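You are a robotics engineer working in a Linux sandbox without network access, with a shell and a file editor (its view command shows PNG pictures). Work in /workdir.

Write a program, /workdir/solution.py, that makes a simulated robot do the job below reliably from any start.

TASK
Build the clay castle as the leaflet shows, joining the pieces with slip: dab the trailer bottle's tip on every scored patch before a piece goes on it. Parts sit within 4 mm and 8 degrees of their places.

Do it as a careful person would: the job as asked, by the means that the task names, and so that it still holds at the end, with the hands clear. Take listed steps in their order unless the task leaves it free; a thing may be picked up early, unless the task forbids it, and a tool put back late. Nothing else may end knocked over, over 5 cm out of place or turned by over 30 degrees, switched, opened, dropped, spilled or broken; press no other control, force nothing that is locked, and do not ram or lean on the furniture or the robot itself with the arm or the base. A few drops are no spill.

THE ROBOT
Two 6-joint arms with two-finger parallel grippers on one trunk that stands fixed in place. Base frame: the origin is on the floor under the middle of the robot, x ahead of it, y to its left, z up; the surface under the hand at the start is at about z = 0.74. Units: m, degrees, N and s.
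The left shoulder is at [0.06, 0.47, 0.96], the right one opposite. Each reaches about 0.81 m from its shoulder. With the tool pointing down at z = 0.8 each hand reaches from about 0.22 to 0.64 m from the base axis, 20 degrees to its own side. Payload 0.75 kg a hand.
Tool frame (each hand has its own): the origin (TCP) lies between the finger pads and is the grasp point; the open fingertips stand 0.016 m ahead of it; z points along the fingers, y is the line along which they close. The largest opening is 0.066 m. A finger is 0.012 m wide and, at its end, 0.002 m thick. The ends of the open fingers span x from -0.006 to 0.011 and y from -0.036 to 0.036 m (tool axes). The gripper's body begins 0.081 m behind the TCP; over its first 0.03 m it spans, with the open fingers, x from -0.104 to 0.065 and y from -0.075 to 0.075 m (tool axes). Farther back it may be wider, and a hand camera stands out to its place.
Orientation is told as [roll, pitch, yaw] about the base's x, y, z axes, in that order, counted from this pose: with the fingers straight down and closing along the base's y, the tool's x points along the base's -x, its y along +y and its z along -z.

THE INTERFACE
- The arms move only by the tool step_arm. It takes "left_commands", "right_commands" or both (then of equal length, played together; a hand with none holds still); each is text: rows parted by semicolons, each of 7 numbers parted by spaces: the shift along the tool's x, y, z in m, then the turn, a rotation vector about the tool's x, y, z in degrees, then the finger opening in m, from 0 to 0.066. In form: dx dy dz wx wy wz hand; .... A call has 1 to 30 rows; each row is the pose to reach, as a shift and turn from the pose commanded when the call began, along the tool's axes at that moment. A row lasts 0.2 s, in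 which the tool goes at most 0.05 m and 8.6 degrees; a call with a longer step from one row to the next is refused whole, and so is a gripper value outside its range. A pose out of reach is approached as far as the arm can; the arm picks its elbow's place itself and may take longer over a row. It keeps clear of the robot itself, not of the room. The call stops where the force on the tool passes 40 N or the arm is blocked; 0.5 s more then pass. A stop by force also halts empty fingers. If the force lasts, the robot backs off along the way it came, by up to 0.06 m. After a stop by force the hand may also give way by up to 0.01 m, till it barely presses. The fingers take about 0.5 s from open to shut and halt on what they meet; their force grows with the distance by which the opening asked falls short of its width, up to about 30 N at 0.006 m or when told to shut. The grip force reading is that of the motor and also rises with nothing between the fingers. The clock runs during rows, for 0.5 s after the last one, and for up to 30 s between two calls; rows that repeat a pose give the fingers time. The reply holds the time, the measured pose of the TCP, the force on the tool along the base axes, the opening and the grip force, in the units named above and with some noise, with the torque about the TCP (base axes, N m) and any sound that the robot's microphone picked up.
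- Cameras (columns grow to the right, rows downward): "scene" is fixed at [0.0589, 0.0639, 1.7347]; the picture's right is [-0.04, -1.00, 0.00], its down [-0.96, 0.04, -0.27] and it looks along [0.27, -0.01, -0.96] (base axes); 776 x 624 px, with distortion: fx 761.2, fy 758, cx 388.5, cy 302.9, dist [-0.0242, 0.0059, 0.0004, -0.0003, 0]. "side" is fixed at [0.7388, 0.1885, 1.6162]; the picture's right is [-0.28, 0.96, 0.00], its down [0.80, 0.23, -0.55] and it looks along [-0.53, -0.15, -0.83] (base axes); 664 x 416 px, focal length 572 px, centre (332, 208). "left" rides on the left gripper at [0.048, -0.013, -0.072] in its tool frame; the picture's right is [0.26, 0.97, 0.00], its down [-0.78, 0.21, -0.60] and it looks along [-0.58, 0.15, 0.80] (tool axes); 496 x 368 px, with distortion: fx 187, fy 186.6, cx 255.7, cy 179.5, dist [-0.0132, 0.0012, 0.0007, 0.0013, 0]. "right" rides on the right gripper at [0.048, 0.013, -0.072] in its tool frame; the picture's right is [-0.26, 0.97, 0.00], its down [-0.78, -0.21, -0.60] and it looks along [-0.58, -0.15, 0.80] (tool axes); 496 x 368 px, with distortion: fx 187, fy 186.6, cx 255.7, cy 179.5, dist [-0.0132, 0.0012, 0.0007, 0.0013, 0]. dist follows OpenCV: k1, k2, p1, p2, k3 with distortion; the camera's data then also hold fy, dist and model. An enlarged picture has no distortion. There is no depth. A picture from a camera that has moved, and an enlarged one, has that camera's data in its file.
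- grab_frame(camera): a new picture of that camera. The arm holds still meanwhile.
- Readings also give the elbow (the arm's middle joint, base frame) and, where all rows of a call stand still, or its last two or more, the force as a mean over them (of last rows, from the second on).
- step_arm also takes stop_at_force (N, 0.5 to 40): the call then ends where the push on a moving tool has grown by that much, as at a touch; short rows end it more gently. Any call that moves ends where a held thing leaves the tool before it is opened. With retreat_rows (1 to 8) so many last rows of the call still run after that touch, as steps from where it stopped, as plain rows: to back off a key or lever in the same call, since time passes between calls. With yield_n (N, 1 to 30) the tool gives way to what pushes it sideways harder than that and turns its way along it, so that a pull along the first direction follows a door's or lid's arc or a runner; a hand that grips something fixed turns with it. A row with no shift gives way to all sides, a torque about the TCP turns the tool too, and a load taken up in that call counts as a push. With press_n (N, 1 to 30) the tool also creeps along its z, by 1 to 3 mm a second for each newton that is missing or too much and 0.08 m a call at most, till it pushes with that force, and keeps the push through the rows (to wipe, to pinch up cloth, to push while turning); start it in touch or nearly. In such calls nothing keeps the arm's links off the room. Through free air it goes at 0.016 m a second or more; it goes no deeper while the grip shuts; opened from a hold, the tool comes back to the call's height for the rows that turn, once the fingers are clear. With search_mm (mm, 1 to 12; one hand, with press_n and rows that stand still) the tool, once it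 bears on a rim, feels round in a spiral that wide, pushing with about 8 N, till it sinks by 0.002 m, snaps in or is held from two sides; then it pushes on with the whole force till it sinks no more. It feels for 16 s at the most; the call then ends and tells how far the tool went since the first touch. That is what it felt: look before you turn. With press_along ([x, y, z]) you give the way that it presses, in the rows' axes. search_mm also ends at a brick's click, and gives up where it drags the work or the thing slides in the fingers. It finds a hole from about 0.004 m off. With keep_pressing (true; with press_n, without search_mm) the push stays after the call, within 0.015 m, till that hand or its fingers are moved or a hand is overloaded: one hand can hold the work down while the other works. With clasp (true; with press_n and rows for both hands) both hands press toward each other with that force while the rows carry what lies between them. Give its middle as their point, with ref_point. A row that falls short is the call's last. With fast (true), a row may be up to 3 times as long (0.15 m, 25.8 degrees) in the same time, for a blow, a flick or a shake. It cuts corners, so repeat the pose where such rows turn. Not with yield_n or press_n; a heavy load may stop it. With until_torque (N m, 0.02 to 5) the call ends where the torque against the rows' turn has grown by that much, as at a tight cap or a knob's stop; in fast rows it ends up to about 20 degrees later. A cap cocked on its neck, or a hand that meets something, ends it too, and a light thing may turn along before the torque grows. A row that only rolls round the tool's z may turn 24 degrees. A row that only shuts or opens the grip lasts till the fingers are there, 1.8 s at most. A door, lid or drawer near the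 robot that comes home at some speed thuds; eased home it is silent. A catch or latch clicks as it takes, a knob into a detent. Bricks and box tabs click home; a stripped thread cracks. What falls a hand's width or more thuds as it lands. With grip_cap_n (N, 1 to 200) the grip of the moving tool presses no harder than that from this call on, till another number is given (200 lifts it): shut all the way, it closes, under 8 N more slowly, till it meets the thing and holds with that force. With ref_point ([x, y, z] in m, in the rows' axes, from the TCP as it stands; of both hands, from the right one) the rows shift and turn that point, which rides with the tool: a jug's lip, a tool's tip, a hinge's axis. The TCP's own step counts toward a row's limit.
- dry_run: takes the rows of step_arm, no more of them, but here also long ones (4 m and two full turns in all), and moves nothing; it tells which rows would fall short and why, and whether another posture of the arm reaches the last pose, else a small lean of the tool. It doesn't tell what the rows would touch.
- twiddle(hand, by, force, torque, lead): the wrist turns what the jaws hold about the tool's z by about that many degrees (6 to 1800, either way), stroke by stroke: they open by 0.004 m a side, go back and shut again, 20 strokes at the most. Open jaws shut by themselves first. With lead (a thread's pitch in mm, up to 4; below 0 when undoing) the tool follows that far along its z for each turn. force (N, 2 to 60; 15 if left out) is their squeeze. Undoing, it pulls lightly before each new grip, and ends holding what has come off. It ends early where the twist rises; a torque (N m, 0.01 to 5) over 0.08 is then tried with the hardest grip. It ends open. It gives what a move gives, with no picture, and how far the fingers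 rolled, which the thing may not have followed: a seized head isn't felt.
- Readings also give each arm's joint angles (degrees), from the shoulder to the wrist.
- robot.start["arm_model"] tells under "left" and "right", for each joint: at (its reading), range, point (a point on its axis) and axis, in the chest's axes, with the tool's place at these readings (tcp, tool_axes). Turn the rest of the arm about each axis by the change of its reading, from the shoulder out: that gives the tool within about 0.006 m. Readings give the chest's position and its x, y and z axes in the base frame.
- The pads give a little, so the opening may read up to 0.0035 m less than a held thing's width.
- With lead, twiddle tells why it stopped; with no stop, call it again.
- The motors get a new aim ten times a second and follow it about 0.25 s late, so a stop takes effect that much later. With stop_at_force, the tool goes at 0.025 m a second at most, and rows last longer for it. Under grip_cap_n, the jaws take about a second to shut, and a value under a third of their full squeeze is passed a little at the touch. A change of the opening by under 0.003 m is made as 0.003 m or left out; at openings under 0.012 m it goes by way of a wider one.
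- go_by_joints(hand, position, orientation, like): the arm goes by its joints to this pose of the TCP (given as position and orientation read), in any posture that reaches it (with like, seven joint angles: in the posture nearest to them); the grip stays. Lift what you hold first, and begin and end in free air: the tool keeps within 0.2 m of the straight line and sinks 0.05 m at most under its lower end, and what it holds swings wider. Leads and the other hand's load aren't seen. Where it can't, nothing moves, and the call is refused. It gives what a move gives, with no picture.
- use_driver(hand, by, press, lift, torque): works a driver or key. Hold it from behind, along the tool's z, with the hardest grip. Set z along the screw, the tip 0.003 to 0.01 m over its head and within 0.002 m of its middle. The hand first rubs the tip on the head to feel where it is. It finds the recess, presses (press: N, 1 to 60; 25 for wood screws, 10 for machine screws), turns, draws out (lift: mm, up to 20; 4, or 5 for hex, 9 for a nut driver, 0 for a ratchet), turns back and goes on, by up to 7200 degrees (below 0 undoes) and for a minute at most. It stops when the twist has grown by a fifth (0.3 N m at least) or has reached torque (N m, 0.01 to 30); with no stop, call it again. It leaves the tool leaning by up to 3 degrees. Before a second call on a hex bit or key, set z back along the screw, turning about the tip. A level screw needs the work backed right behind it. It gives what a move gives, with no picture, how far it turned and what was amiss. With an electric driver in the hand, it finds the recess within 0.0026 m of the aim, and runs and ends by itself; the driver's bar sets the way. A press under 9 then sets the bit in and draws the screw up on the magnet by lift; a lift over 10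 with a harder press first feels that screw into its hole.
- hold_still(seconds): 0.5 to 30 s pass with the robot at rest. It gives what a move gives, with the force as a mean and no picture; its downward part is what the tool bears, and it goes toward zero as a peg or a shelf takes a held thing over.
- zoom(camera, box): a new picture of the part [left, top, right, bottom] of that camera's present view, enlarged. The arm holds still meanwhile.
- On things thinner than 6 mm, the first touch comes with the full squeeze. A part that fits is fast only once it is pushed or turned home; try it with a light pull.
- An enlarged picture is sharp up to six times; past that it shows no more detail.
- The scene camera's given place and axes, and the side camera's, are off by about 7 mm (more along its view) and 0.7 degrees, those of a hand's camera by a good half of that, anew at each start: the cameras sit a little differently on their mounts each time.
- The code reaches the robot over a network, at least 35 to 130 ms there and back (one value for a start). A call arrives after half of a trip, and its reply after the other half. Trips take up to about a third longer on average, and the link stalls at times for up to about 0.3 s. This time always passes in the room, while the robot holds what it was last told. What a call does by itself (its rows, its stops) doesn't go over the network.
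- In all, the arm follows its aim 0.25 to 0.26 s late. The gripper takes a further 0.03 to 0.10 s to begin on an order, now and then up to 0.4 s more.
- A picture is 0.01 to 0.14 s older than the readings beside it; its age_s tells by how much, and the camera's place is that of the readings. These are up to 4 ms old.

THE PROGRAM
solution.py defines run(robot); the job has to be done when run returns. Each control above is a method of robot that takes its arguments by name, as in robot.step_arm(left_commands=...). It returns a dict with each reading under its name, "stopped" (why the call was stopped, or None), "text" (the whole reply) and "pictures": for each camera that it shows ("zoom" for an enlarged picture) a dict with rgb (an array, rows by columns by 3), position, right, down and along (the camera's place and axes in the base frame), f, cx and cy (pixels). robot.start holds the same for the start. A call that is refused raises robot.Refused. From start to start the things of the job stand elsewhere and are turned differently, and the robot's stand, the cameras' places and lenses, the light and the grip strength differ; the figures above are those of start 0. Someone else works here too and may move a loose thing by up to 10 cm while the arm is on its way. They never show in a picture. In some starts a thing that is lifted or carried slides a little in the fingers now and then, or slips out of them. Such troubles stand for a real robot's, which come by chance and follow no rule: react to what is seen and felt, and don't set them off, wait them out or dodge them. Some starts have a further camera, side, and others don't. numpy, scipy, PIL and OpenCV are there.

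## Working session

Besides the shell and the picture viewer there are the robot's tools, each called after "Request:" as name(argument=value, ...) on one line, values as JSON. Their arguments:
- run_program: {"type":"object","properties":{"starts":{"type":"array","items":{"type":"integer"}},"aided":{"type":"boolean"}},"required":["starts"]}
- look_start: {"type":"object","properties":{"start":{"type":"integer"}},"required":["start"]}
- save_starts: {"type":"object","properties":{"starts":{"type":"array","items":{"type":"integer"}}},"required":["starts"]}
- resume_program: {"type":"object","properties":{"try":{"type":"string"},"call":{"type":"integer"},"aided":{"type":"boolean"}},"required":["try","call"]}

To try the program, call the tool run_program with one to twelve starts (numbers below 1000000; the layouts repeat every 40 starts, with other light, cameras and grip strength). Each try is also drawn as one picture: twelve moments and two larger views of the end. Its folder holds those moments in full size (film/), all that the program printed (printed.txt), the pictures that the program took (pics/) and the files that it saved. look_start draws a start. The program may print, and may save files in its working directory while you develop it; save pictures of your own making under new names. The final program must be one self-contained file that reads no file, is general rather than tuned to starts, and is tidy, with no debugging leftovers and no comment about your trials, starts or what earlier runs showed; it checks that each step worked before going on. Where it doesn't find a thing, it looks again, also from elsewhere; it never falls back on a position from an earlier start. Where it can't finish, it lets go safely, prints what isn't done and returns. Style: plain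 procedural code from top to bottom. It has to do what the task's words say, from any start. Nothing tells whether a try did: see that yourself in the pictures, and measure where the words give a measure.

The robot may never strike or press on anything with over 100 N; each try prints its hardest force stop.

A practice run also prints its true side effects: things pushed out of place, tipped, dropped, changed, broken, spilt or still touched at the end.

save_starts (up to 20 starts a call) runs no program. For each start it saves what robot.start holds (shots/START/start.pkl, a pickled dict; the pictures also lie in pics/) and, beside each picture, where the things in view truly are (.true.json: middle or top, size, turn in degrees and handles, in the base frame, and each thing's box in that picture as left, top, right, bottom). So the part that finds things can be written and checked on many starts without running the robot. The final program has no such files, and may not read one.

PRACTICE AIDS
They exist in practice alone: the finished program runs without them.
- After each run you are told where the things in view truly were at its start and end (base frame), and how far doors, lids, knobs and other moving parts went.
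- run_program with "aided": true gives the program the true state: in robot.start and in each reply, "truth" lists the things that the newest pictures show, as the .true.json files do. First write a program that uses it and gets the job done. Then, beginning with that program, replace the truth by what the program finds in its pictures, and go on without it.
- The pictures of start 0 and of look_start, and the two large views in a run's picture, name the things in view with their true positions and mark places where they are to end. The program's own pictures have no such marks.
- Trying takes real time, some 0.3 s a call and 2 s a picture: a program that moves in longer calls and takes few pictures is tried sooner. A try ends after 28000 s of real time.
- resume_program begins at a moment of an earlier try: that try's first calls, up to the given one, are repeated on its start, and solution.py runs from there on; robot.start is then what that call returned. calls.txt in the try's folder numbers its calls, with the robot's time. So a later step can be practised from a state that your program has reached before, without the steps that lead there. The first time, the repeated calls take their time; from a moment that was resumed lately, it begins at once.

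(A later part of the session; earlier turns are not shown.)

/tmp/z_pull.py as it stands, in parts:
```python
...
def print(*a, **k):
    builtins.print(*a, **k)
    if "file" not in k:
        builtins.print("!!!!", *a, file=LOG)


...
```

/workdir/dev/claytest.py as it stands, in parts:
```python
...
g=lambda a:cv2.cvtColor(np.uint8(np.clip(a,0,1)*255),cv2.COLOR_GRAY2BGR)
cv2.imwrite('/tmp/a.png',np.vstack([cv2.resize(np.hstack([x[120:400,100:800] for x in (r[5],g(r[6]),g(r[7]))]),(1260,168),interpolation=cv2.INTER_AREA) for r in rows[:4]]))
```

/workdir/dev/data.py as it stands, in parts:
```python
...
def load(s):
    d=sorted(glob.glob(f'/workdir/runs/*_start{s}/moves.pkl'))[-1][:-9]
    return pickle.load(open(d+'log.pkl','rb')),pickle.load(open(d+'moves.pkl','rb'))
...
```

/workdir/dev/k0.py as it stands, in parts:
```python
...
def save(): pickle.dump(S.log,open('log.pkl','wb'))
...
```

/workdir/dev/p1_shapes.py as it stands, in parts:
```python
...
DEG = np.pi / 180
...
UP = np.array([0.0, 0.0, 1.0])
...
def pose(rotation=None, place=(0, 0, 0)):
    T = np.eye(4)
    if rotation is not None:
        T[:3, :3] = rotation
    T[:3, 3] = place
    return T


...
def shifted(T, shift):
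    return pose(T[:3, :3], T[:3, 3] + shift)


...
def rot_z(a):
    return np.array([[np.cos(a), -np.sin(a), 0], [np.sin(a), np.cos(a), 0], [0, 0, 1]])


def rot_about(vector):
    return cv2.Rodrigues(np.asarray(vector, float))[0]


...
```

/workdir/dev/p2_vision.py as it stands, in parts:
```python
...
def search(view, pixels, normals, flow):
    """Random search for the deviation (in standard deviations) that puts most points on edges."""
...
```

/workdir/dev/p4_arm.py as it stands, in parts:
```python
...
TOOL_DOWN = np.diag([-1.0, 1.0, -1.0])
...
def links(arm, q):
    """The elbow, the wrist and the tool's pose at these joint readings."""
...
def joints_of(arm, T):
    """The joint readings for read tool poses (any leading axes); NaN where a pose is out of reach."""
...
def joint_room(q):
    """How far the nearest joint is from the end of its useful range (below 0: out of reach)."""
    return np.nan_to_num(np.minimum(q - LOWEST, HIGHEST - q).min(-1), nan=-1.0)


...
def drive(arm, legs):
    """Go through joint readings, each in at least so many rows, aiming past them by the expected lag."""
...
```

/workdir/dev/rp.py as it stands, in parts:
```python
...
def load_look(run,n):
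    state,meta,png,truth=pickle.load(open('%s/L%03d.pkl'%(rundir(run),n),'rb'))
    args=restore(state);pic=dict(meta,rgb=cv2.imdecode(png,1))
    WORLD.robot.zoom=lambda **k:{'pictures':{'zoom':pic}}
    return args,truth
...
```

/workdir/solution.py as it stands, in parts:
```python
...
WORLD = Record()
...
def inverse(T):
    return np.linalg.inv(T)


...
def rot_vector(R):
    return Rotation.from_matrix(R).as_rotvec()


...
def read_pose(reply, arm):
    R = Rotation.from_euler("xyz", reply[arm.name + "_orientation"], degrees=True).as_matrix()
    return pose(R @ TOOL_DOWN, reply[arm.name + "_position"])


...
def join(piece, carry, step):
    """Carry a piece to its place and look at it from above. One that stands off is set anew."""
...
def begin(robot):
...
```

```bash
cd /workdir; sed -n 380,723p dev/pa_build.py; cat dev/z_debug.py; cat dev/rp.py
```

```text
    WORLD.floor.shape = SHAPES["floor"] = solid(BARE_FLOOR.parts + parts, turns=1)


def take_in(step, piece, seat):
    """From now on the piece is part of the castle."""
    step.seat, step.joined = seat, WORLD.time
    WORLD.things, WORLD.pieces = without(WORLD.things, piece), without(WORLD.pieces, piece)
    shape_castle()


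def measure_castle(arm, side, loose=()):
    """Look at the castle from above one side, and measure the seats of its pieces, and the poses of loose ones
    that stand on it, against the floor's rim."""
    floor, steps, loose = WORLD.floor, joined_steps(), list(loose)
    corners = corners_of(floor, *loose)
    height = corners[:, 2].max() - floor.T[2, 3]
    middle = apply(floor.T, [0, 0, 0.5 * height])
    marks = np.vstack([apply(floor.T, FLOOR_ENDS)] + [apply(t.T, [0, 0, t.shape.height]) for t in 2 * loose])
    go_view(arm, middle, 0.15 + 0.5 * height, UP + 0.4 * side * floor.T[:3, 1], marks)
    view = look(arm, loose + [floor], corners, 0.4, widths=(1, 1, 3.2, 3.2))
    plate, pieces = body("bare floor", floor.T), [body(step.kind, floor.T @ step.seat) for step in steps]
    freedoms = [freedom([piece], loose_spread(piece, 0.7)) for piece in pieces + loose]
    before = [piece.T for piece in pieces + loose]
    fit(view, [plate] + pieces + loose, [freedom(None, spread(2, 0.25), middle)] + freedoms,
        [PLATFORM, WORLD.leaflet], without(present(), floor, *loose), 3, False)
    for piece, T in zip(pieces + loose, before):
        piece.T = twisted(T, 0.6 * twist_between(T, piece.T) * (min(plate.firm, piece.match) > 0.45), T[:3, 3])
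    for step, piece in zip(steps, pieces):
        step.seat = inverse(floor.T) @ piece.T
    shape_castle()


def find_seat(arm, step, piece, sides):
    """How a loose piece stands on the step's place, seen from the first of these sides that tells; else None."""
    last = vars(piece).copy()
    if piece.lost or not is_seated(step, inverse(WORLD.floor.T) @ piece.T, 14 * MM):
        piece.T = WORLD.floor.T @ max(step.place @ likes_of(piece.shape),
                                      key=lambda place: np.sum((WORLD.floor.T @ place * piece.T)[:3, :3]))
    piece.lost, piece.flat, piece.sure, piece.known = False, True, True, True
    for side in sides:
        try:
            measure_castle(arm, side, [piece])
        except Trouble:
            continue
        if is_seated(step, inverse(WORLD.floor.T) @ piece.T, 14 * MM):
            return inverse(WORLD.floor.T) @ piece.T
    vars(piece).update(last)
    return None


def review(step):
    """After a trouble, see whether the piece that was being set down stands on its patch; then its slip has set."""
    piece, arm, step.tried = step.tried, nearest_arm(apply(WORLD.floor.T, step.place[:3, 3])), None
    use_arm(arm)
    seat = find_seat(arm, step, piece, [-1, 1])
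    if seat is not None:
        take_in(step, piece, seat)


# ---------------------------------------------------------------- slip

SLIP_LIFE, DRYING_TIME, SETTING_TIME, CARRY_TIME = 250.0, 360.0, 35.0, 35.0


def dab_spots(patch):
    x, y, z, half_x, half_y = patch
    if half_x == half_y:
        offsets = [(7 * MM * np.cos(a), 7 * MM * np.sin(a)) for a in np.array([90, 210, 330]) * DEG]
    else:
        reach = 0.75 * max(half_x, half_y)
        count = 5 if reach > 0.02 > z else 3
        offsets = np.outer(np.linspace(-reach, reach, count), [half_x > half_y, half_x < half_y])
    return np.array([(x + dx, y + dy, z) for dx, dy in offsets])


def tip_in_view(arm, grip):
    arm.lens.T = arm.mount
    pixel = project(arm.lens, grip[:3, 3])
    return ((pixel > 8) & (pixel < arm.lens.size - 8)).all()


def dab_turn(arm, grip, spots, things):
    """How to hold the bottle at these spots: in reach, clear of the castle, its tip in view. Gives the cost too."""
    leans = [np.eye(3)] + [rot_about(np.array([np.cos(a), np.sin(a), 0]) * tilt * DEG)
                           for tilt in (8, 16, 24, 32, 42) for a in np.arange(12) * np.pi / 6]
    turns = np.array([lean @ rot_z(yaw * DEG) for lean in leans for yaw in range(0, 360, 15)])
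    bottles = np.tile(np.eye(4), (len(turns), len(spots), 1, 1))
    bottles[..., :3, :3], bottles[..., :3, 3] = turns[:, None], spots
    tools = bottles @ inverse(grip)
    cost = hand_costs(arm, tools, 0.02).max(1) + (np.arccos(turns[:, 2, 2].clip(-1, 1)) / (28 * DEG)) ** 2
    cost += 0.2 * np.nan_to_num(np.abs(joints_for(arm, tools[:, 0]) - arm.q).max(1))

    def hindrance(i):
        near = 9 * MM
        for tool, T in zip(tools[i], bottles[i]):
            near = min(gap([body("bottle but its tip", T)], things, near),
                       gap(hand_solids(tool, 0.04), things, near + 3 * MM) - 3 * MM)
            if near < 3 * MM:
                return np.inf
        unseen = hidden(apply(tools[i, 0], arm.mount[:3, 3]), spots + 3 * MM * UP, things, 1 * MM)
        return 4 * (1 - near / (9 * MM)) + 1.5 * unseen.mean()

    best, total = cheapest(cost, hindrance)
    return turns[best], total


def bottle_carry(arm, patches, left_out=()):
    """The grasp of the bottle in its stand that serves these patches best; None if none serves the first."""
    bottle, grasps = WORLD.bottle, grasps_of("bottle")
    things = without(present(), bottle, *left_out) + [WORLD.leaflet, PLATFORM]
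    slants = np.arctan2(-grasps.T[:, 2, 0], -grasps.T[:, 2, 2]) / DEG
    likings = grasps.cost + np.abs(slants - 20) / 30 + [1.5 - 1.5 * tip_in_view(arm, inverse(T)) for T in grasps.T]
    best = Record(cost=np.inf)
    for g in sorted(np.flatnonzero((slants > 15) & (slants < 55)), key=lambda g: likings[g]):
        tools = bottle.T @ likes_of(bottle.shape) @ grasps.T[g]
        like, cost = cheapest(hand_costs(arm, tools, 0.085), lambda i: crowding(tools[i], 0.04, things, 0.085))
        cost = cost / 2 + likings[g]
        for k, spots in enumerate(patches):
            if cost < best.cost:
                trouble = dab_turn(arm, inverse(grasps.T[g]), spots, things)[1]
                cost += max(trouble - 1.5, 0) if trouble < np.inf or k == 0 else 30
        if cost < best.cost:
            best = Record(arm=arm, grasp=inverse(bottle.T) @ tools[like], width=grasps.width[g], span=grasps.width[g],
                          cost=cost)
    return best if best.cost < np.inf else None


def look_at_spots(arm, spots):
    """Look at spots of the castle and at the bottle in the hand."""
    return look(arm, [], np.vstack([apply(WORLD.floor.T, spots), held_corners(arm)]))


def is_bare(view, spot):
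    """Whether the score lines still show on a spot of the castle; a drop of slip covers them."""
    grid = np.stack(np.meshgrid(*2 * [np.arange(-16, 17) * 0.4 * MM], [0.7 * MM]), -1)[:, :, 0]
    points, core = apply(WORLD.floor.T, spot + grid), np.s_[11:22, 11:22]
    pixels = project(view, points).astype(np.float32)
    if ((pixels[core] < 3) | (pixels[core] > view.size - 4)).any() or hidden(
            view.T[:3, 3], points[core].reshape(-1, 3), view.riders, 1.5 * MM).any():
        return False
    light = np.log(cv2.remap(view.rgb, pixels, None, cv2.INTER_CUBIC).mean(2).astype(np.float32) + 10)
    lines = cv2.morphologyEx(cv2.GaussianBlur(light, (0, 0), 0.7), cv2.MORPH_BLACKHAT, np.ones((7, 7), np.uint8))
    return cv2.GaussianBlur(lines, (0, 0), 3.0)[core].min() > 0.06


def dab_patch(arm, patch):
    """Touch the patch's spots with the bottle's tip till each shows a drop. False if the grip won't do."""
    floor, spots, stained = WORLD.floor, apply(patch.under.seat, patch.spots), patch.touched > 0
    R, cost = dab_turn(arm, arm.grip, apply(floor.T, spots), present() + [WORLD.leaflet, PLATFORM])
    if cost == np.inf:
        return False
    # A drop leaves the tip just before it touches, while the arm still swings a little about its waist.
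    swing = 3 * MM * arm.side * np.cross(UP, floor.T[:3, 3] - shoulder_of(arm))

    def tool_for(spot, height):
        return pose(R, apply(floor.T, spot) - swing + height * UP) @ inverse(arm.grip)

    spots = np.array(sorted(spots, key=lambda spot: -gap([body("bottle but its tip", tool_for(spot, 0) @ arm.grip)],
                                                         [floor], 9 * MM)))
    view_castle(arm, tool_for(spots[0], 0))
    for attempt in range(3):
        approach(arm, tool_for(spots[0], 8 * MM))
        look_at_spots(arm, spots)
        depth, before = (1.2 + attempt) * MM, ()
        for spot in spots:
            patch.touched = WORLD.time
            short = settle(arm, joints_for(arm, tool_for(spot, -depth)), before, touch=True)
            if short > 8 * MM:
                raise Trouble("the bottle met something on its way down")
            depth -= 0.5 * (short - 1 * MM)
            before = [(joints_for(arm, shifted(tool_at(arm), 9 * MM * UP)), 2)]
        grip = arm.first_grip
        back_off(arm, 15 * MM * UP)
        go_over(arm, tool_for(spots[-1], 0), spots)
        view = look_at_spots(arm, spots)
        if miss_of(grip, arm.first_grip)[1] > 6 * DEG:
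            raise Trouble("the bottle has swung in the fingers")
        # Dried drops look like fresh ones, so a stained patch is gone over twice.
        bare = sum(is_bare(view, spot) for spot in spots) + (stained and attempt == 0)
        if bare <= (0, len(spots) // 2, len(spots) - 1)[attempt]:
            return True
    raise Trouble("no slip comes onto a patch")


def bring_bottle_home():
    if not bottle_is_home():
        carry = bring_near(WORLD.bottle, WORLD.stand.T @ IN_STAND, 0.082)
        pick(WORLD.bottle, carry)
        put_away(carry.arm)


def dab(patches):
    """Take the bottle, dab these patches, and put it back; with a new grasp where one does not serve for all.
    Fresh slip does not take on stale drops, so those have to dry first."""
    bottle, arm = WORLD.bottle, WORLD.arms[1]
    bring_bottle_home()
    wait_till(max(patch.touched for patch in patches) + DRYING_TIME)
    for _ in range(len(patches) + 2):
        spots = [apply(WORLD.floor.T @ patch.under.seat, patch.spots) for patch in patches]
        carry = bottle_carry(arm, spots)
        if carry is None:
            ends = np.array([spots[0][0], middle_of(bottle)])
            if not clear_away(ends, lambda pieces: bottle_carry(arm, spots[:1], pieces)):
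                break
            continue
        pick(bottle, carry)
        while patches:
            wait_till(patches[0].under.joined + SETTING_TIME - 10)
            began = WORLD.time
            if not dab_patch(arm, patches[0]):
                break
            patches.pop(0).dabbed = began + 8
        put_away(arm)
        if not patches:
            return
    raise Trouble("the bottle cannot be brought to a patch")


def wait_till(time):
    while WORLD.time < time:
        take_readings(WORLD.robot.hold_still(seconds=float(np.clip(time - WORLD.time, 0.5, 30))))


# ---------------------------------------------------------------- the job

def leaflet_steps():
    """The steps in the leaflet's order, in rounds that are dabbed together."""
    def step(kind, place, patches, rise=25, aside=(0, 0), yaw=0, slack=0):
        patches = [Record(under=under, spots=dab_spots(SHAPES[under.kind].scored[i]), dabbed=-np.inf, touched=-np.inf)
                   for under, i in patches]
        return Record(kind=kind, place=pose(rot_z(yaw * DEG), np.array(place) * MM), patches=patches, rise=rise * MM,
                      aside=np.r_[aside, 0] * MM, slack=slack * MM, tried=None, seat=None, joined=None)

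    floor = Record(kind="floor", place=np.eye(4), seat=np.eye(4), joined=-np.inf)
    back = step("window wall", (0, 22.2, 10), [(floor, 0)])
    sides = [step("short wall", (37 * x, 0, 10), [(floor, i)], 68, (0, -4), 90) for x, i in ((-1, 1), (1, 2))]
    front = step("gate wall", (0, -22.2, 10), [(floor, 3), (floor, 4)], 68, (0, -4), slack=0.3)
    roof = step("roof", (0, 0, 65.3), [(back, 0), (front, 0)], slack=0.7)  # Two patches take hold sooner than one.
    turret = step("turret", (0, 0, 75.5), [(roof, 0)])
    spire = step("spire", (0, 0, 103.7), [(turret, 0)])
    towers = [step("tower", (68.3 * x, 0, 10), [(floor, i)], 75, (4 * x, 0)) for x, i in ((-1, 5), (1, 6))]
    cones = [step("cone", (68.3 * x, 0, 80.2), [(tower, 0)], 25, (2 * x, 0)) for x, tower in zip((-1, 1), towers)]
    return [[back, *sides, front], [roof], [turret], [spire, *towers], cones]


def stays_wet(step, seconds):
    return all(WORLD.time + seconds - patch.dabbed < SLIP_LIFE for patch in step.patches)


def build_round(steps):
    """Lay the round's pieces ready, dab their patches, and join as many as the slip stays wet for."""
    if steps[0].tried is not None:
        return review(steps[0])
    for piece in WORLD.pieces:
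        if not piece.lost:
            inspect(piece)
    chosen, ghosts = [], []
    for step in steps:
        goal = WORLD.floor.T @ step.place
        free = [t for t in without(WORLD.pieces, *chosen) if t.kind == step.kind and not t.lost]
        if not free:
            raise Trouble(f"a {step.kind} is not found")
        chosen.append(min(free, key=lambda t: np.linalg.norm(t.T[:3, 3] - goal[:3, 3])))
        bring_near(chosen[-1], goal, step.rise, ghosts)
        ghosts.append(body(step.kind, goal))
    if not stays_wet(steps[0], CARRY_TIME):
        dab([patch for step in steps for patch in step.patches])
    for step, piece in zip(steps, chosen):
        if not stays_wet(step, CARRY_TIME):
            return
        join(piece, bring_near(piece, WORLD.floor.T @ step.place, step.rise), step)


def recover():
    """At the start and after a trouble: get the hands out of the work, see where everything is, and free the hands."""
    for arm in WORLD.arms:
        arm.jolted = True
        if not arm.parked:
            if arm.held is None and arm.asked == 0:
                arm.asked = 20 * MM
            back_off(arm, (0.085 if arm.held is WORLD.bottle else 0.05) * UP)
    find_things()
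    for arm in WORLD.arms:
        if arm.held is not None:
            for step in itertools.chain(*WORLD.rounds):
                step.tried = None if step.tried is arm.held else step.tried
            free_hand(arm)
    for thing in (WORLD.floor, WORLD.stand, WORLD.bottle):
        if thing.lost:
            raise Trouble(f"the {thing.kind} is not found")


def begin(robot):
    WORLD.robot, WORLD.board, WORLD.leaflet = robot, None, None
    WORLD.arms = [new_arm(name, robot.start) for name in ("left", "right")]
    take_readings(robot.start)
    WORLD.things = [body(kind, np.eye(4)) for kind in ("floor", "stand", "bottle", *LONG_WALLS, "roof", "turret",
                                                       "spire", *2 * ["short wall", "tower", "cone"])]
    for thing in WORLD.things:
        thing.lost = True
    WORLD.floor, WORLD.stand, WORLD.bottle, *WORLD.pieces = WORLD.things
    WORLD.fixtures, WORLD.refuted = [TABLE, PLATFORM], []
    WORLD.rounds = leaflet_steps()


def work():
    """Do what is still to do, from wherever the job stands."""
    for arm in WORLD.arms:
        if arm.looks < 3:
            use_arm(arm)
    for steps in WORLD.rounds:
        while steps[-1].joined is None:
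            build_round([step for step in steps if step.joined is None])
    bring_bottle_home()


def finish():
    """Leave the hands empty and clear of the work, let the last join set, and tell what is not done."""
    for arm, _ in itertools.product(WORLD.arms, range(3)):
        try:
            if arm.held is not None:
                free_hand(arm)
            park(arm)
        except (Trouble, WORLD.robot.Refused, ValueError) as trouble:
            print(f"{WORLD.time:.0f} s: {trouble}")
    steps = list(itertools.chain(*WORLD.rounds))
    wait_till(max(step.joined or 0 for step in steps) + SETTING_TIME)
    for step in steps:
        if not (step.joined and is_seated(step, step.seat, 4.2 * MM)):
            print(f"Not done: a {step.kind} {'sits off its place' if step.joined else 'is not on the castle'}.")
    if WORLD.bottle.lost or not bottle_is_home():
        print("Not done: the bottle is not in its stand.")


def run(robot):
    begin(robot)
    for _ in range(20):
        try:
            recover()
            work()
            break
        except (Trouble, robot.Refused, ValueError) as trouble:
            print(f"{WORLD.time:.0f} s: {trouble}")
    finish()


# ================================================================ DEV ONLY
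import faulthandler
faulthandler.enable(open("fault.txt", "w"))
import pickle, time, io, traceback, builtins
LOG = open('log.txt', 'w')
np.set_printoptions(precision=1, suppress=True, linewidth=200)
D = Record(held=[], n=0, truth={}, depth=0, pics=0, fits=[], calls=0)
DN = {'castle floor': 'floor', 'gate wall': 'gate wall', 'window wall': 'window wall', 'short wall': 'short wall',
      'round tower': 'tower', 'cone roof': 'cone', 'battlement roof': 'roof', 'square turret': 'turret',
      'pyramid spire': 'spire', 'slip trailer bottle': 'bottle', 'trailer stand': 'stand', 'clay pieces board': 'board'}


def say(*a):
    print(f"[{WORLD.time:5.0f} c{D.calls} p{D.pics}]", *a, flush=True, file=LOG)


def print(*a, **k):
    builtins.print(*a, **k)
    if "file" not in k:
        builtins.print("!!!!", *a, file=LOG)


class DRobot:
    def __init__(s, r):
        s.r, s.start, s.Refused = r, r.start, r.Refused

    def __getattr__(s, name):
        def call(**k):
            reply = getattr(s.r, name)(**k)
            D.calls += 1
            D.pics += len(reply.get("pictures") or {})
            if reply.get("truth"):
                D.truth = reply["truth"]
            D.reply = reply
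            return reply
        return call


class DPickler(pickle.Pickler):
    def persistent_id(s, o):
        if isinstance(o, DRobot):
            return ("robot", 0)
        if isinstance(o, Record):
            for k, v in SHAPES.items():
                if o is v and (k != "floor" or v.height < 0.02):
                    return ("shape", k)
            if o is PLATFORM or o is TABLE:
                return ("fixed", o.kind)
        if isinstance(o, np.ndarray) and o.dtype == np.uint8 and o.ndim == 3:
            return ("rgb", 0)


def dumps(*extra):
    f = io.BytesIO()
    DPickler(f).dump((vars(WORLD), extra))
    return f.getvalue()


def overlay(view, things, name):
    im = view.rgb[..., ::-1].copy()
    for t in things + view.riders:
        col = (0, 255, 0) if among(t, view.riders) else (255, 0, 0) if getattr(t, "match", 1) > 0.5 else (0, 0, 255)
        for u in edge_points(view, t, 5, things, without(view.riders, t))[1]:
            cv2.circle(im, tuple(int(n) for n in np.round(u * 4)), 3, col, -1, cv2.LINE_AA, 2)
    cv2.imwrite(name, im, [cv2.IMWRITE_JPEG_QUALITY, 80])


def tw(A, B):
    t = twist_between(A, B)
    return f"{t[:3] / MM}{t[3:] / DEG}".replace("  ", " ")


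def truth_vs(thing, ref):
    """error of my relative position thing-ref against the truth (mm)"""
    def centre(t):
        c = corners_of(t) if t.kind != "floor" else apply(t.T, [[0, -.0065, .005]])
        return (c.min(0) + c.max(0)) / 2
    got = []
    for t in (thing, ref):
        c = [np.array(x["centre"]) for x in D.truth if DN.get(x["name"]) == t.kind]
        if not c:
            return ""
        got.append(min(c, key=lambda p: np.linalg.norm(p - centre(t))) - centre(t))
    return f"true-mine {(got[0] - got[1]) / MM}"


_best_fit, _hand_view, _look = best_fit, hand_view, look


def best_fit(*a, **k):
    r = _best_fit(*a, **k)
    D.fits.append(r[0])
    return r


_fit = fit


def fit(view, things, *a, **k):
    r = _fit(view, things, *a, **k)
    if len(things) == 1 and any(things[0] is arm.held for arm in WORLD.arms):
        D.held.append(0.7 * things[0].match + 0.3 * (1 - things[0].amiss))
    return r


def hand_view(*a, **k):
    D.view = _hand_view(*a, **k)
    return D.view


def look(arm, focus, points, least=0.5, rivals=(), widths=(1, 1, 2.5, 2.5)):
    D.n += 1
    D.fits, D.held, t0 = [], [], time.process_time()
    state = dumps(arm, focus, points, least, rivals, widths)
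    tool, grip, before = tool_at(arm), arm.grip, [t.T for t in focus]
    D.view = None
    try:
        return _look(arm, focus, points, least, rivals, widths)
    finally:
        if D.view is not None:
            s = f"L{D.n} {arm.name[0]} q{'/'.join('%.2f' % q for q in D.fits)} h{'%.2f' % D.held[0] if D.held else ''}{'/%.2f' % max(D.held[1:]) if D.held[1:] else ''} {time.process_time() - t0:.1f}s tool{tw(tool, tool_at(arm))}"
            for t, T in zip(focus, before):
                s += f" {t.kind}({getattr(t, 'seen', 0)},{getattr(t, 'match', 0):.2f},{getattr(t, 'firm', 0):.2f}){tw(T, t.T)}"
            if len(focus) == 2:
                s += " " + truth_vs(*focus)
            if arm.held is not None:
                arm.held.T = tool_at(arm) @ arm.grip
                s += f" held({getattr(arm.held, 'seen', 0)}){tw(grip, arm.grip)} {truth_vs(arm.held, WORLD.floor)}"
            say(s, *[f"MISSED {t.kind}({t.seen},{t.match:.2f})" for t in getattr(D.view, "things", []) if t.missed])
            p = D.reply["pictures"]["zoom"]
            pickle.dump((state, {k: v for k, v in p.items() if k != "rgb"}, cv2.imencode(".png", p["rgb"])[1], D.truth),
                        open(f"L{D.n:03d}.pkl", "wb"))
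            overlay(D.view, getattr(D.view, "things", []), f"L{D.n:03d}.jpg")


def traced(name, describe, result=lambda r: ""):
    inner = globals()[name]

    def outer(*a, **k):
        if describe:
            say(name, describe(*a, **k))
        t0 = time.process_time()
        r = inner(*a, **k)
        if result(r) or time.process_time() - t0 > 3 and not describe:
            say(" ", name, "->", result(r), f"{time.process_time() - t0:.1f}s")
        return r
    globals()[name] = outer


def tilt_deg(tool):
    return round(float(np.arccos(np.clip(-tool[2, 2], -1, 1)) / DEG))


traced("pick", lambda p, c, again=False: f"{p.kind} {c.arm.name} tilt {tilt_deg(p.T @ c.grasp)} at {p.T[:3, 3] / MM} cost {c.cost:.1f} {again * 'AGAIN'}")
traced("bring_to_castle", lambda a, s: s.kind)
traced("set_anew", lambda p, c, s, place, now: f"{p.kind} {now}")
traced("lift_off", None, lambda r: "FREE" if r else "STUCK")
traced("put_down", lambda a, anchor, *r, **k: f"{a.held.kind} on {anchor.kind}")
traced("dab_patch", lambda a, p: f"{apply(p.under.seat, p.spots)[0] / MM} grip {tilt_deg(a.grip @ pose(TOOL_DOWN) @ pose(TOOL_DOWN))} in view {tip_in_view(a, a.grip)}")
traced("touch_down", None, lambda r: f"{r / MM:.1f}")
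traced("find_fingers", None, lambda r: str(r))
traced("route", None)
traced("bottle_carry", None)
traced("clear_away", lambda *a: "")
traced("is_bare", None, lambda r: "BARE" * int(r))
traced("review", lambda s: s.kind)
traced("recover", lambda: "")
_settle, _set_fingers, _locate, _build_round, _release = settle, set_fingers, locate, build_round, release


def settle(arm, goal, before=(), way=UP, touch=False):
    r = _settle(arm, goal, before, way, touch)
    say(f"    settle{' touch' * touch} miss", tw(tool_at(arm, goal), tool_at(arm)), "F", D.reply[arm.name + "_ft_force"])
    return r


def set_fingers(arm, opening):
    _set_fingers(arm, opening)
    say(f"    fingers {opening / MM:.1f} -> {arm.opening / MM:.1f}")


def locate(plan, check):
    D.n += 1
    t0 = time.process_time()
    pickle.dump((dumps(check), (plan.T, plan.f, *plan.centre), cv2.imencode(".png", plan.rgb)[1]),
                open(f"P{D.n:03d}.pkl", "wb"))
    _locate(plan, check)
    say(f"P{D.n} {time.process_time() - t0:.1f}s lost {[t.kind for t in WORLD.things if t.lost]} tipped",
        [(t.kind, round(float(tilt_of(t.T) / DEG))) for t in present() if not t.flat or tilt_of(t.T) > 0.1], "unknown",
        [t.kind for t in WORLD.pieces if not t.known])
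    overlay(plan, present() + [WORLD.board, WORLD.leaflet], f"P{D.n:03d}.jpg")


def build_round(steps):
    say("ROUND", [s.kind for s in steps])
    open(f"W{D.calls:04d}.pkl", "wb").write(dumps())
    _build_round(steps)
    if PULL and all(s.joined for s in steps):
        for s in steps:
            pull_test(s)


def release(arm, place):
    D.last_release = (arm, arm.grip, arm.width)
    _release(arm, place)


_take_in = take_in


def take_in(step, piece, seat):
    step.held_as = D.last_release
    say("take_in", step.kind, "age", [round(WORLD.time - p.dabbed) for p in step.patches])
    return _take_in(step, piece, seat)


_measure_castle = measure_castle


def seat_errors():
    f = [t for t in D.truth if t["name"] == "castle floor"]
    out = ""
    for st in joined_steps() if f else ():
        mine = apply(st.seat, SHAPES[st.kind].middle) / MM
        c = [(np.array(t["centre"]) - f[0]["centre"]) @ rot_z(f[0]["yaw"] * DEG) * 1000 + [0, -6.5, 0] for t in D.truth if DN.get(t["name"]) == st.kind]
        if c:
            out += " %s %.1f %.1f" % (st.kind[:3], *min((p - mine for p in c), key=lambda e: np.linalg.norm(e[:2]))[:2])
    return out


def measure_castle(arm, side, loose=()):
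    say("measure_castle", side)
    _measure_castle(arm, side, loose)
    if loose:
        step = [s for r in WORLD.rounds for s in r if s.joined is None][0]
        say("   SEAT", step.kind, "off", ((inverse(WORLD.floor.T) @ loose[0].T)[:2, 3] - step.place[:2, 3]) / MM, truth_vs(loose[0], WORLD.floor))
    else:
        say("   seats true-mine", seat_errors())


def pull_test(step):
    arm, grip, width = step.held_as
    wait_till(step.joined + 35)
    use_arm(arm)
    floor = WORLD.floor
    arm.asked = min(width + 11 * MM, WIDEST)
    for _ in range(2):
        approach(arm, shifted(floor.T @ step.seat @ inverse(grip), 0.04 * UP))
        look(arm, [floor], corners_of(floor))
    tool = floor.T @ step.seat @ inverse(grip)
    for _ in range(2):
        settle(arm, joints_for(arm, shifted(tool, 1 * MM * UP)))
    set_fingers(arm, 0)
    q0, cmd, z0 = arm.q, arm.command, tool_at(arm)[2, 3]
    def state():
        tr = WORLD.robot.grab_frame(camera=arm.name)["truth"]
        f = [t for t in tr if t["name"] == "castle floor"]
        p = [t for t in tr if DN.get(t["name"]) == step.kind]
        p = min(p, key=lambda t: np.linalg.norm(np.array(t["centre"]) - (floor.T @ step.seat)[:3, 3])) if p else None
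        return (f[0]["centre"][2] if f else np.nan), (p["centre"][2] if p else np.nan)
    a = state()
    drive(arm, [(joints_for(arm, shifted(tool_at(arm), 16 * MM * UP)), 6)])
    b = state()
    print("PULL", step.kind, "tool %.0f floor %.0f piece %.0f" % ((tool_at(arm)[2, 3] - z0) / MM, (b[0] - a[0]) / MM, (b[1] - a[1]) / MM))
    drive(arm, [(q0, 6)])
    set_fingers(arm, min(width + 11 * MM, WIDEST))
    back_off(arm, 0.05 * UP)


def loud(name):
    inner = globals()[name]

    def outer(*a, **k):
        try:
            return inner(*a, **k)
        except ValueError:
            traceback.print_exc(file=LOG)
            raise
    globals()[name] = outer


loud("work"), loud("recover"), loud("free_hand")
_run = run


def run(robot):
    robot = DRobot(robot)
    try:
        _run(robot)
        open("Wend.pkl", "wb").write(dumps())
        pickle.dump(robot.grab_frame(camera="scene").get("truth"), open("end.pkl", "wb"))
    except Stop:
        pass
    except Exception:
        traceback.print_exc(file=LOG)
        print(traceback.format_exc()[-300:])
    say("END")


class Stop(Exception):
    pass


_recover = recover


def recover():
    D.depth += 1
    if D.depth > MAX_RECOVER:
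        raise Stop
    _recover()


MAX_RECOVER = 12
PULL = False
exec(open('/workdir/dev/dbg.py').read())
import io
class Rob:
    class Refused(Exception): pass
class U(pickle.Unpickler):
    def persistent_load(s,p):
        return {'robot':lambda:Rob(),'shape':lambda:SHAPES[p[1]],'fixed':lambda:{'platform':PLATFORM,'table':TABLE}[p[1]],'rgb':lambda:None}[p[0]]()
FLOOR0=SHAPES['floor']
def restore(state):
    SHAPES['floor']=FLOOR0
    w,extra=U(io.BytesIO(state)).load();vars(WORLD).clear();vars(WORLD).update(w);SHAPES['floor']=WORLD.floor.shape;return extra
def rundir(run): return glob.glob('/workdir/runs/%s*'%run)[0] if not os.path.isdir('/workdir/runs/'+run) else '/workdir/runs/'+run
def load_look(run,n):
    state,meta,png,truth=pickle.load(open('%s/L%03d.pkl'%(rundir(run),n),'rb'))
    args=restore(state);pic=dict(meta,rgb=cv2.imdecode(png,1))
    WORLD.robot.zoom=lambda **k:{'pictures':{'zoom':pic}}
    return args,truth
def load_plan(run,n):
    state,cam,jpg=pickle.load(open('%s/P%03d.pkl'%(rundir(run),n),'rb'))
    args=restore(state);return make_view(cv2.imdecode(jpg,1),*cam),args[0]
def tw(A,B):
    t=twist_between(A,B);return '%s%s'%((t[:3]/MM).round(1),(t[3:]/DEG).round(1))
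def cached_plan(s):
    jpg,cam,B,L,lay=pickle.load(open('/workdir/plans/%d.pkl'%s,'rb'))
    return make_view(cv2.imdecode(jpg,1),*cam),body('board',B),body('leaflet',L),lay
```

```bash
cd /workdir; cat dev/sl.sh; grep -n '!!!!' runs/060_start6103/log.txt | head -4; ls runs/060_start6103 | grep -v '^L' | head -30; n=$(grep -n '!!!!' runs/060_start6103/log.txt | head -1 | cut -d: -f1); sed -n "$((n-8)),$((n+2))p" runs/060_start6103/log.txt | cut -c1-220
```

```text
#!/bin/sh
# sl.sh run_start from_time to_time [width]
r=$(printf "%03d" ${1%_*}); awk -v a=$2 -v b=$3 '/^\[/{t=$0; sub(/^\[ */,"",t); t=t+0} t>=a&&t<=b' /workdir/runs/${r}_start${1#*_}/log.txt | sed 's/  */ /g; s/ c[0-9]* p[0-9]*\]/]/; s/ [0-9.]*s tool/ tool/; s/\[ /[/g; s/ \]/]/g; s/-0\. /0 /g; s/settle //' | cut -c1-${4:-170}
141:!!!! 352 s: the right arm stopped: out of reach
148:!!!! 371 s: the right arm stopped: out of reach
155:!!!! 391 s: the right arm stopped: out of reach
162:!!!! 409 s: the right arm stopped: out of reach
P001.jpg
P001.pkl
P051.jpg
P051.pkl
P053.jpg
P053.pkl
P055.jpg
P055.pkl
P057.jpg
P057.pkl
P059.jpg
P059.pkl
P080.jpg
P080.pkl
P082.jpg
P082.pkl
P084.jpg
P084.pkl
P086.jpg
P086.pkl
P088.jpg
P088.pkl
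P090.jpg
P090.pkl
W0028.pkl
W0186.pkl
W0199.pkl
W0212.pkl
W0225.pkl
W0238.pkl
[  342 c172 p56]    SEAT short wall off [-1.2  0.5] true-mine [ 0.2 -0.2  1.6]
[  342 c172 p56] take_in short wall age [152]
[  342 c172 p56] measure_castle -1
[  344 c174 p57] L49 r q0.86 h 0.1s tool[-0. -0.4 -0.3][-0. -0.  0.1] floor(537,0.88,0.80)[ 0.1 -0.1 0. ][-0. 0. -0.]
[  344 c174 p57]    seats true-mine  win 0.1 -0.4 sho 0.1 -1.0
[  344 c174 p57] pick short wall right tilt 1 at [228.   70.1 746.4] cost 1.3 
[  350 c175 p57]     settle miss [ 1.1 -0.7 -1.1][-0.3 0.1 0.1] F [-0.2, -3.3, 1.2]
[  350 c176 p58] L50 r q0.91 h 0.1s tool[0.5 0.2 0.8][ 0.  0.1 -0. ] short wall(136,0.93,0.82)[-0.4 0.4 0.6][0.3 0.5 0. ]
!!!! 352 s: the right arm stopped: out of reach
[  352 c177 p58] recover 
[  360 c186 p65] P51 0.4s lost [] tipped [('bottle', 0), ('turret', 1), ('spire', 1), ('short wall', 1), ('cone', 2)] unknown []
```

```bash
cd /workdir; ls runs/060_start6103 | grep -v '^[LPW]'; grep -n '^177\b\|^ *177' runs/060_start6103/calls.txt | cut -c1-1500; sed -n 175,178p runs/060_start6103/calls.txt | cut -c1-400; grep -rh -o "out of reach.\{0,200\}" runs/0[45]*/calls.txt runs/060*/calls.txt 2>/dev/null | cut -c1-200 | sort | uniq -c | sort -rn | head
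```

```text
calls.txt
fault.txt
film
film.png
log.txt
pics
printed.txt
solution.py
177:177 352.2 s step_arm
175 350.4 s step_arm
176 350.5 s zoom
177 352.2 s step_arm
178 353.8 s step_arm
```

```bash
cd /workdir/dev; cat dbg.py | head -20; cat > /tmp/t1.py <<'E'
exec(open('/workdir/dev/rp.py').read())
args,truth=load_look('060_start6103',50)
arm=args[0]; piece=args[1][0]
print(arm.q/DEG); T=links(arm,arm.q)[2]; print(T.round(3)); print([p.round(3) for p in links(arm,arm.q)[:2]])
T2=shifted(T,-0.03*UP); q=joints_of(arm,T2); print(q/DEG, [p.round(3) for p in links(arm,q)[:2]])
print(arm.lag/DEG, arm.error[:6]/DEG)
E
python3 /tmp/t1.py
```

```text
import sys,os,glob,pickle,json,time
sys.path.insert(0,'/workdir');sys.path.insert(0,'/workdir/dev')
for _f in sorted(glob.glob('/workdir/dev/p[0-9a]_*.py')): exec(compile(open(_f).read(),_f,'exec'))
from mont import mont
from data import load
np.set_printoptions(precision=3,suppress=True,linewidth=200)
NAMES={'castle floor':'floor','gate wall':'gate wall','window wall':'window wall','short wall':'short wall','round tower':'tower','cone roof':'cone','battlement roof':'roof','square turret':'turret','pyramid spire':'spire','slip trailer bottle':'bottle','trailer stand':'stand','clay pieces board':'board'}
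def truth_bodies(ts,all=False):
    out={}
    for t in ts:
        if t['name'] in NAMES and (all or t['tilt']<3):
            k=NAMES[t['name']];R=rot_z(t['yaw']*DEG);b=body(k,pose(R,np.array(t['centre'])-R@SHAPES[k].middle));b.tilt=t['tilt'];b.c=np.array(t['centre'])
            if t['tilt']<3: b.T[2,3]=t['foot_top_z'][0]
            out[(k,tuple(np.round(t['centre'],2)))]=b
    return list(out.values())
def draw(view,things,k=2,screens=(),step=3,box=None,gamma=0.8,color=(0,0,255)):
    im=cv2.resize((255*(view.rgb[...,::-1]/255.)**gamma).astype(np.uint8),None,fx=k,fy=k,interpolation=cv2.INTER_CUBIC)
    for t in things:
        for u in edge_points(view,t,step,things,screens)[1]:
            cv2.circle(im,tuple(np.round(((u+.5)*k-.5)*4).astype(int)),3,color,-1,cv2.LINE_AA,2)
[76.18  57.449 40.05  -4.896 83.936 31.614]
[[-0.704 -0.706  0.077  0.214]
 [-0.709  0.703 -0.044  0.087]
 [-0.023 -0.085 -0.996  0.833]
 [ 0.     0.     0.     1.   ]]
[array([ 0.128, -0.193,  1.071]), array([0.199, 0.096, 1.032])]
[76.18  59.312 42.194 -4.945 79.945 31.961] [array([ 0.129, -0.19 ,  1.062]), array([0.199, 0.096, 1.002])]
[-0.223  0.187 -0.407  0.016  0.312 -0.404] [-1.157 -0.394 -0.019  4.911  0.108 -1.955]
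```

```bash
cd /workdir; cp -r dev dev_bak_12; cat > /tmp/probe.py <<'E'


def run(robot):
    import time
    begin(robot)
    arm = WORLD.arms[1]
    cmd = read_pose(robot.start, arm)
    def dry(Ts):
        rows = []
        for T in Ts:
            S = inverse(cmd) @ T
            rows.append(" ".join(f"{n:.6f}" for n in (*S[:3, 3], *rot_vector(S[:3, :3]) / DEG, 0.03)))
        return robot.dry_run(right_commands=";".join(rows))
    q = np.array([76.18, 57.449, 40.05, -4.896, 83.936, 31.614]) * DEG
    T = links(arm, q)[2]
    t0 = time.time()
    r = dry([T] + [shifted(T, -h * UP) for h in np.arange(0.01, 0.08, 0.01)])
    print(r["text"], [k for k in r], time.time() - t0)
    for x in (0.20, 0.22, 0.24):
        T2 = T.copy(); T2[0, 3] = x
        print(x, dry([T2] + [shifted(T2, -h * UP) for h in np.arange(0.01, 0.08, 0.01)])["text"])
E
./build.sh /tmp/probe.py; tail -3 solution.py; cat build.sh
```

```text
2573 solution.py
    for x in (0.20, 0.22, 0.24):
        T2 = T.copy(); T2[0, 3] = x
        print(x, dry([T2] + [shifted(T2, -h * UP) for h in np.arange(0.01, 0.08, 0.01)])["text"])
#!/bin/sh
# build.sh [dev part...] : concatenate the parts into solution.py
cd /workdir; cat dev/p[0-9a]_*.py "$@" > solution.py; python3 -m py_compile solution.py && wc -l solution.py
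```

Request:
run_program(starts=[6103])

```text
start 6103: the program ran to its end; ended at 0 s after 4 calls; force stops 0; side effects: none; picture: runs/061_start6103/film.png
truly, at the start (base frame, m): castle floor middle [0.373, -0.069, 0.753], turned -91.0 degrees; gate wall middle [0.331, 0.122, 0.776], turned -91.0 degrees; window wall middle [0.403, 0.106, 0.776], turned -91.0 degrees; short wall middle [0.262, -0.006, 0.776], turned 117.0 degrees; round tower middle [0.419, 0.231, 0.783], turned -26.0 degrees; cone roof middle [0.205, -0.203, 0.769], turned -162.0 degrees; short wall middle [0.209, 0.08, 0.776], turned -135.0 degrees; round tower middle [0.271, 0.248, 0.783], turned 104.0 degrees; cone roof middle [0.246, -0.277, 0.769], turned 140.0 degrees; battlement roof middle [0.342, -0.264, 0.758], turned 160.0 degrees; square turret middle [0.211, -0.021, 0.762], turned -22.0 degrees; pyramid spire middle [0.21, -0.115, 0.765], turned 36.0 degrees; slip trailer bottle middle [0.345, -0.353, 0.829], turned -91.0 degrees; trailer stand middle [0.345, -0.353, 0.786], turned -91.0 degrees; clay pieces board middle [0.32, -0.068, 0.744], turned -91.0 degrees; castle leaflet middle [0.572, -0.09, 0.873], turned -90.0 degrees
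truly, at the end (base frame, m): castle floor middle [0.373, -0.069, 0.753], turned -91.0 degrees; gate wall middle [0.331, 0.122, 0.776], turned -91.0 degrees; window wall middle [0.403, 0.106, 0.776], turned -91.0 degrees; short wall middle [0.262, -0.006, 0.776], turned 117.0 degrees; round tower middle [0.419, 0.231, 0.783], turned -26.0 degrees; cone roof middle [0.205, -0.203, 0.769], turned -162.0 degrees; short wall middle [0.209, 0.08, 0.776], turned -135.0 degrees; round tower middle [0.271, 0.248, 0.783], turned 104.0 degrees; cone roof middle [0.246, -0.277, 0.769], turned 140.0 degrees; battlement roof middle [0.342, -0.264, 0.758], turned 160.0 degrees; square turret middle [0.211, -0.021, 0.762], turned -22.0 degrees; pyramid spire middle [0.21, -0.115, 0.765], turned 36.0 degrees; slip trailer bottle middle [0.345, -0.353, 0.829], turned -91.0 degrees; trailer stand middle [0.345, -0.353, 0.786], turned -91.0 degrees; clay pieces board middle [0.32, -0.068, 0.744], turned -91.0 degrees; castle leaflet middle [0.572, -0.09, 0.873], turned -90.0 degrees
right hand would fall short: row 1, 2, 3, 4, 5, 6, 7, 8, 9 (row 1: the arm would meet the other arm; short by 0.113 m and 10.0 degrees; no clear posture reaches the last pose from here) ['stopped', 'text', 'right hand would fall short', 'pictures'] 0.22461676597595215
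0.2 right hand would fall short: row 1, 2, 3, 4, 5, 6, 7, 8, 9 (row 1: the arm would meet the robot's body; short by 0.017 m and 2.0 degrees; no clear posture reaches the last pose from here)
0.22 right hand would fall short: row 1, 2, 3, 4, 5, 6, 7, 8, 9 (row 1: the arm would meet the other arm; short by 0.115 m and 11.0 degrees; no clear posture reaches the last pose from here; it does with the tool turned by [21.0, 21.0, 1.0] degrees about the base axes)
0.24 right hand would fall short: row 1, 2, 3, 4, 5, 6, 7, 8, 9 (row 1: the arm would meet the other arm; short by 0.124 m and 12.0 degrees; no clear posture reaches the last pose from here; it does with the tool turned by [21.0, 21.0, 1.0] degrees about the base axes)
```

```bash
cd /workdir; cat > /tmp/probe.py <<'E'


def run(robot):
    import time, pickle
    begin(robot)
    rng = np.random.default_rng(0)
    out = []
    for arm in WORLD.arms[::-1]:
        for other in WORLD.arms:
            goal = joints_of(other, pose(TOOL_DOWN, (0.3, -0.6 * other.side, 1.0)))
            drive(other, [(goal, 1)])
        q0 = joints_of(arm, pose(TOOL_DOWN, (0.38, -0.15 * arm.side, 0.95)))
        drive(arm, [(q0, 1)])
        cmd = arm.command
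        n = 0
        while n < (900 if arm.side > 0 else 300):
            p = np.array([rng.uniform(0.15, 0.3), arm.side * rng.uniform(-0.35, 0.2), rng.uniform(0.75, 0.95)])
            a = rng.uniform(0, 2 * np.pi)
            R = rot_about(np.array([np.cos(a), np.sin(a), 0]) * rng.uniform(0, 62) * DEG) @ rot_z(rng.uniform(-np.pi, np.pi)) @ TOOL_DOWN
            q = joints_of(arm, pose(R, p))
            if not joint_room(q) > 0 or abs(R[2, 1]) > 0.65:
                continue
            qa = joints_of(arm, pose(R, p + [0.1, -0.05 * arm.side, 0.03]))
            if not joint_room(qa) > 0 or np.abs(qa - q).max() > 1.2:
                qa = (q0 + q) / 2
            qs = list(np.linspace(q0, qa, 9)[1:]) + list(np.linspace(qa, q, 5)[1:])
            rows = []
            for k in qs:
                S = inverse(cmd) @ links(arm, k)[2]
                rows.append(" ".join(f"{v:.6f}" for v in (*S[:3, 3], *rot_vector(S[:3, :3]) / DEG, 0.03)))
            try:
                text = robot.dry_run(**{arm.name + "_commands": ";".join(rows)})["text"]
            except robot.Refused as e:
                text = "REFUSED " + str(e)
            out.append((arm.name, np.array(qs), text))
            n += 1
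    pickle.dump(out, open("probe.pkl", "wb"))
E
./build.sh /tmp/probe.py
```

```text
2589 solution.py
```

Request:
run_program(starts=[6103], aided=true)

```text
start 6103: the program ran to its end; ended at 120 s after 1206 calls; force stops 0; side effects: none; picture: runs/062_start6103/film.png
truly, at the start (base frame, m): castle floor middle [0.373, -0.069, 0.753], turned -91.0 degrees; gate wall middle [0.331, 0.122, 0.776], turned -91.0 degrees; window wall middle [0.403, 0.106, 0.776], turned -91.0 degrees; short wall middle [0.262, -0.006, 0.776], turned 117.0 degrees; round tower middle [0.419, 0.231, 0.783], turned -26.0 degrees; cone roof middle [0.205, -0.203, 0.769], turned -162.0 degrees; short wall middle [0.209, 0.08, 0.776], turned -135.0 degrees; round tower middle [0.271, 0.248, 0.783], turned 104.0 degrees; cone roof middle [0.246, -0.277, 0.769], turned 140.0 degrees; battlement roof middle [0.342, -0.264, 0.758], turned 160.0 degrees; square turret middle [0.211, -0.021, 0.762], turned -22.0 degrees; pyramid spire middle [0.21, -0.115, 0.765], turned 36.0 degrees; slip trailer bottle middle [0.345, -0.353, 0.829], turned -91.0 degrees; trailer stand middle [0.345, -0.353, 0.786], turned -91.0 degrees; clay pieces board middle [0.32, -0.068, 0.744], turned -91.0 degrees; castle leaflet middle [0.572, -0.09, 0.873], turned -90.0 degrees
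truly, at the end (base frame, m): castle floor middle [0.373, -0.069, 0.753], turned -91.0 degrees; gate wall middle [0.331, 0.122, 0.776], turned -91.0 degrees; window wall middle [0.403, 0.106, 0.776], turned -91.0 degrees; short wall middle [0.262, -0.006, 0.776], turned 117.0 degrees; round tower middle [0.419, 0.231, 0.783], turned -26.0 degrees; cone roof middle [0.205, -0.203, 0.769], turned -162.0 degrees; short wall middle [0.209, 0.08, 0.776], turned -135.0 degrees; round tower middle [0.271, 0.248, 0.783], turned 104.0 degrees; cone roof middle [0.246, -0.277, 0.769], turned 140.0 degrees; battlement roof middle [0.342, -0.264, 0.758], turned 160.0 degrees; square turret middle [0.211, -0.021, 0.762], turned -22.0 degrees; pyramid spire middle [0.21, -0.115, 0.765], turned 36.0 degrees; wire scoring tool middle [0.473, 0.209, 0.746], turned -86.0 degrees; slip trailer bottle middle [0.345, -0.353, 0.829], turned -91.0 degrees; clay pieces board middle [0.32, -0.068, 0.744], turned -91.0 degrees; wooden spoon middle [0.512, 0.35, 0.747], turned -89.0 degrees
```

```bash
cd /workdir; cat > /tmp/t2.py <<'E'
exec(open('/workdir/dev/rp.py').read())
import re,collections
out=pickle.load(open('/workdir/runs/062_start6103/probe.pkl','rb'))
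c=collections.Counter(re.sub(r'[-\d.,]+','',t)[:120].replace('  ',' ').replace('  ',' ').replace('  ',' ') for _,_,t in out)
for k,v in c.most_common(12): print(v,k)
arms={'right':Record(side=1.),'left':Record(side=-1.)}
good=[];bad=[]
for name,qs,t in out:
    arm=arms[name]
    m=re.search(r'row (\d+): the arm would meet the robot',t)
    if 'REFUSED' in t: continue
    if m: k=int(m[1])-1; bad.append((arm,qs[k])); good+=[(arm,q) for q in qs[max(k-2,0):k]]
    elif 'fall short' not in t: good+=[(arm,q) for q in qs[-2:]]
print(len(good),len(bad))
pickle.dump(([(a.side,q) for a,q in good],[(a.side,q) for a,q in bad]),open('/tmp/gb.pkl','wb'))
from PIL import Image,ImageDraw
im=Image.new('RGB',(1400,700),'white');d=ImageDraw.Draw(im)
for S,col in ((good,'green'),(bad,'red')):
  for arm,q in S:
    e,w,T=links(arm,q)
    x,y=(w[1]*arm.side+0.45)*900,(0.4-w[0])*1400
    d.ellipse([x-2,y-2,x+2,y+2],fill=col)
    x,y=720+(w[2]-0.8)*1800,(0.4-w[0])*1400
    if abs(w[1])<0.2: d.ellipse([x-2,y-2,x+2,y+2],fill=col)
im.save('/tmp/a.png')
E
python3 /tmp/t2.py
```

```text
772 every row is in reach
76 right hand would fall short: row (row : the arm would meet the robot's body; short by m and degrees; no clear posture
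75 right hand would fall short: row (row : the arm would meet the robot's body; short by m and degrees; no clear postur
39 right hand would fall short: row (row : the arm would meet the robot's body; short by m and degrees; no clear postu
30 right hand would fall short: row (row : joint at its end ( is at the shoulder); short by m and degrees; another 
26 left hand would fall short: row (row : the arm would meet the robot's body; short by m and degrees; no clear posture 
24 left hand would fall short: row (row : the arm would meet the robot's body; short by m and degrees; no clear posture
18 right hand would fall short: row (row : joint at its end ( is at the shoulder); short by m and degrees; another
13 right hand would fall short: row (row : joint at its end ( is at the shoulder); short by m and degrees; another pos
13 left hand would fall short: row (row : joint at its end ( is at the shoulder); short by m and degrees; another p
12 right hand would fall short: row (row : joint at its end ( is at the shoulder); short by m and degrees; no clear
12 left hand would fall short: row (row : the arm would meet the robot's body; short by m and degrees; no clear postur
2080 268
```

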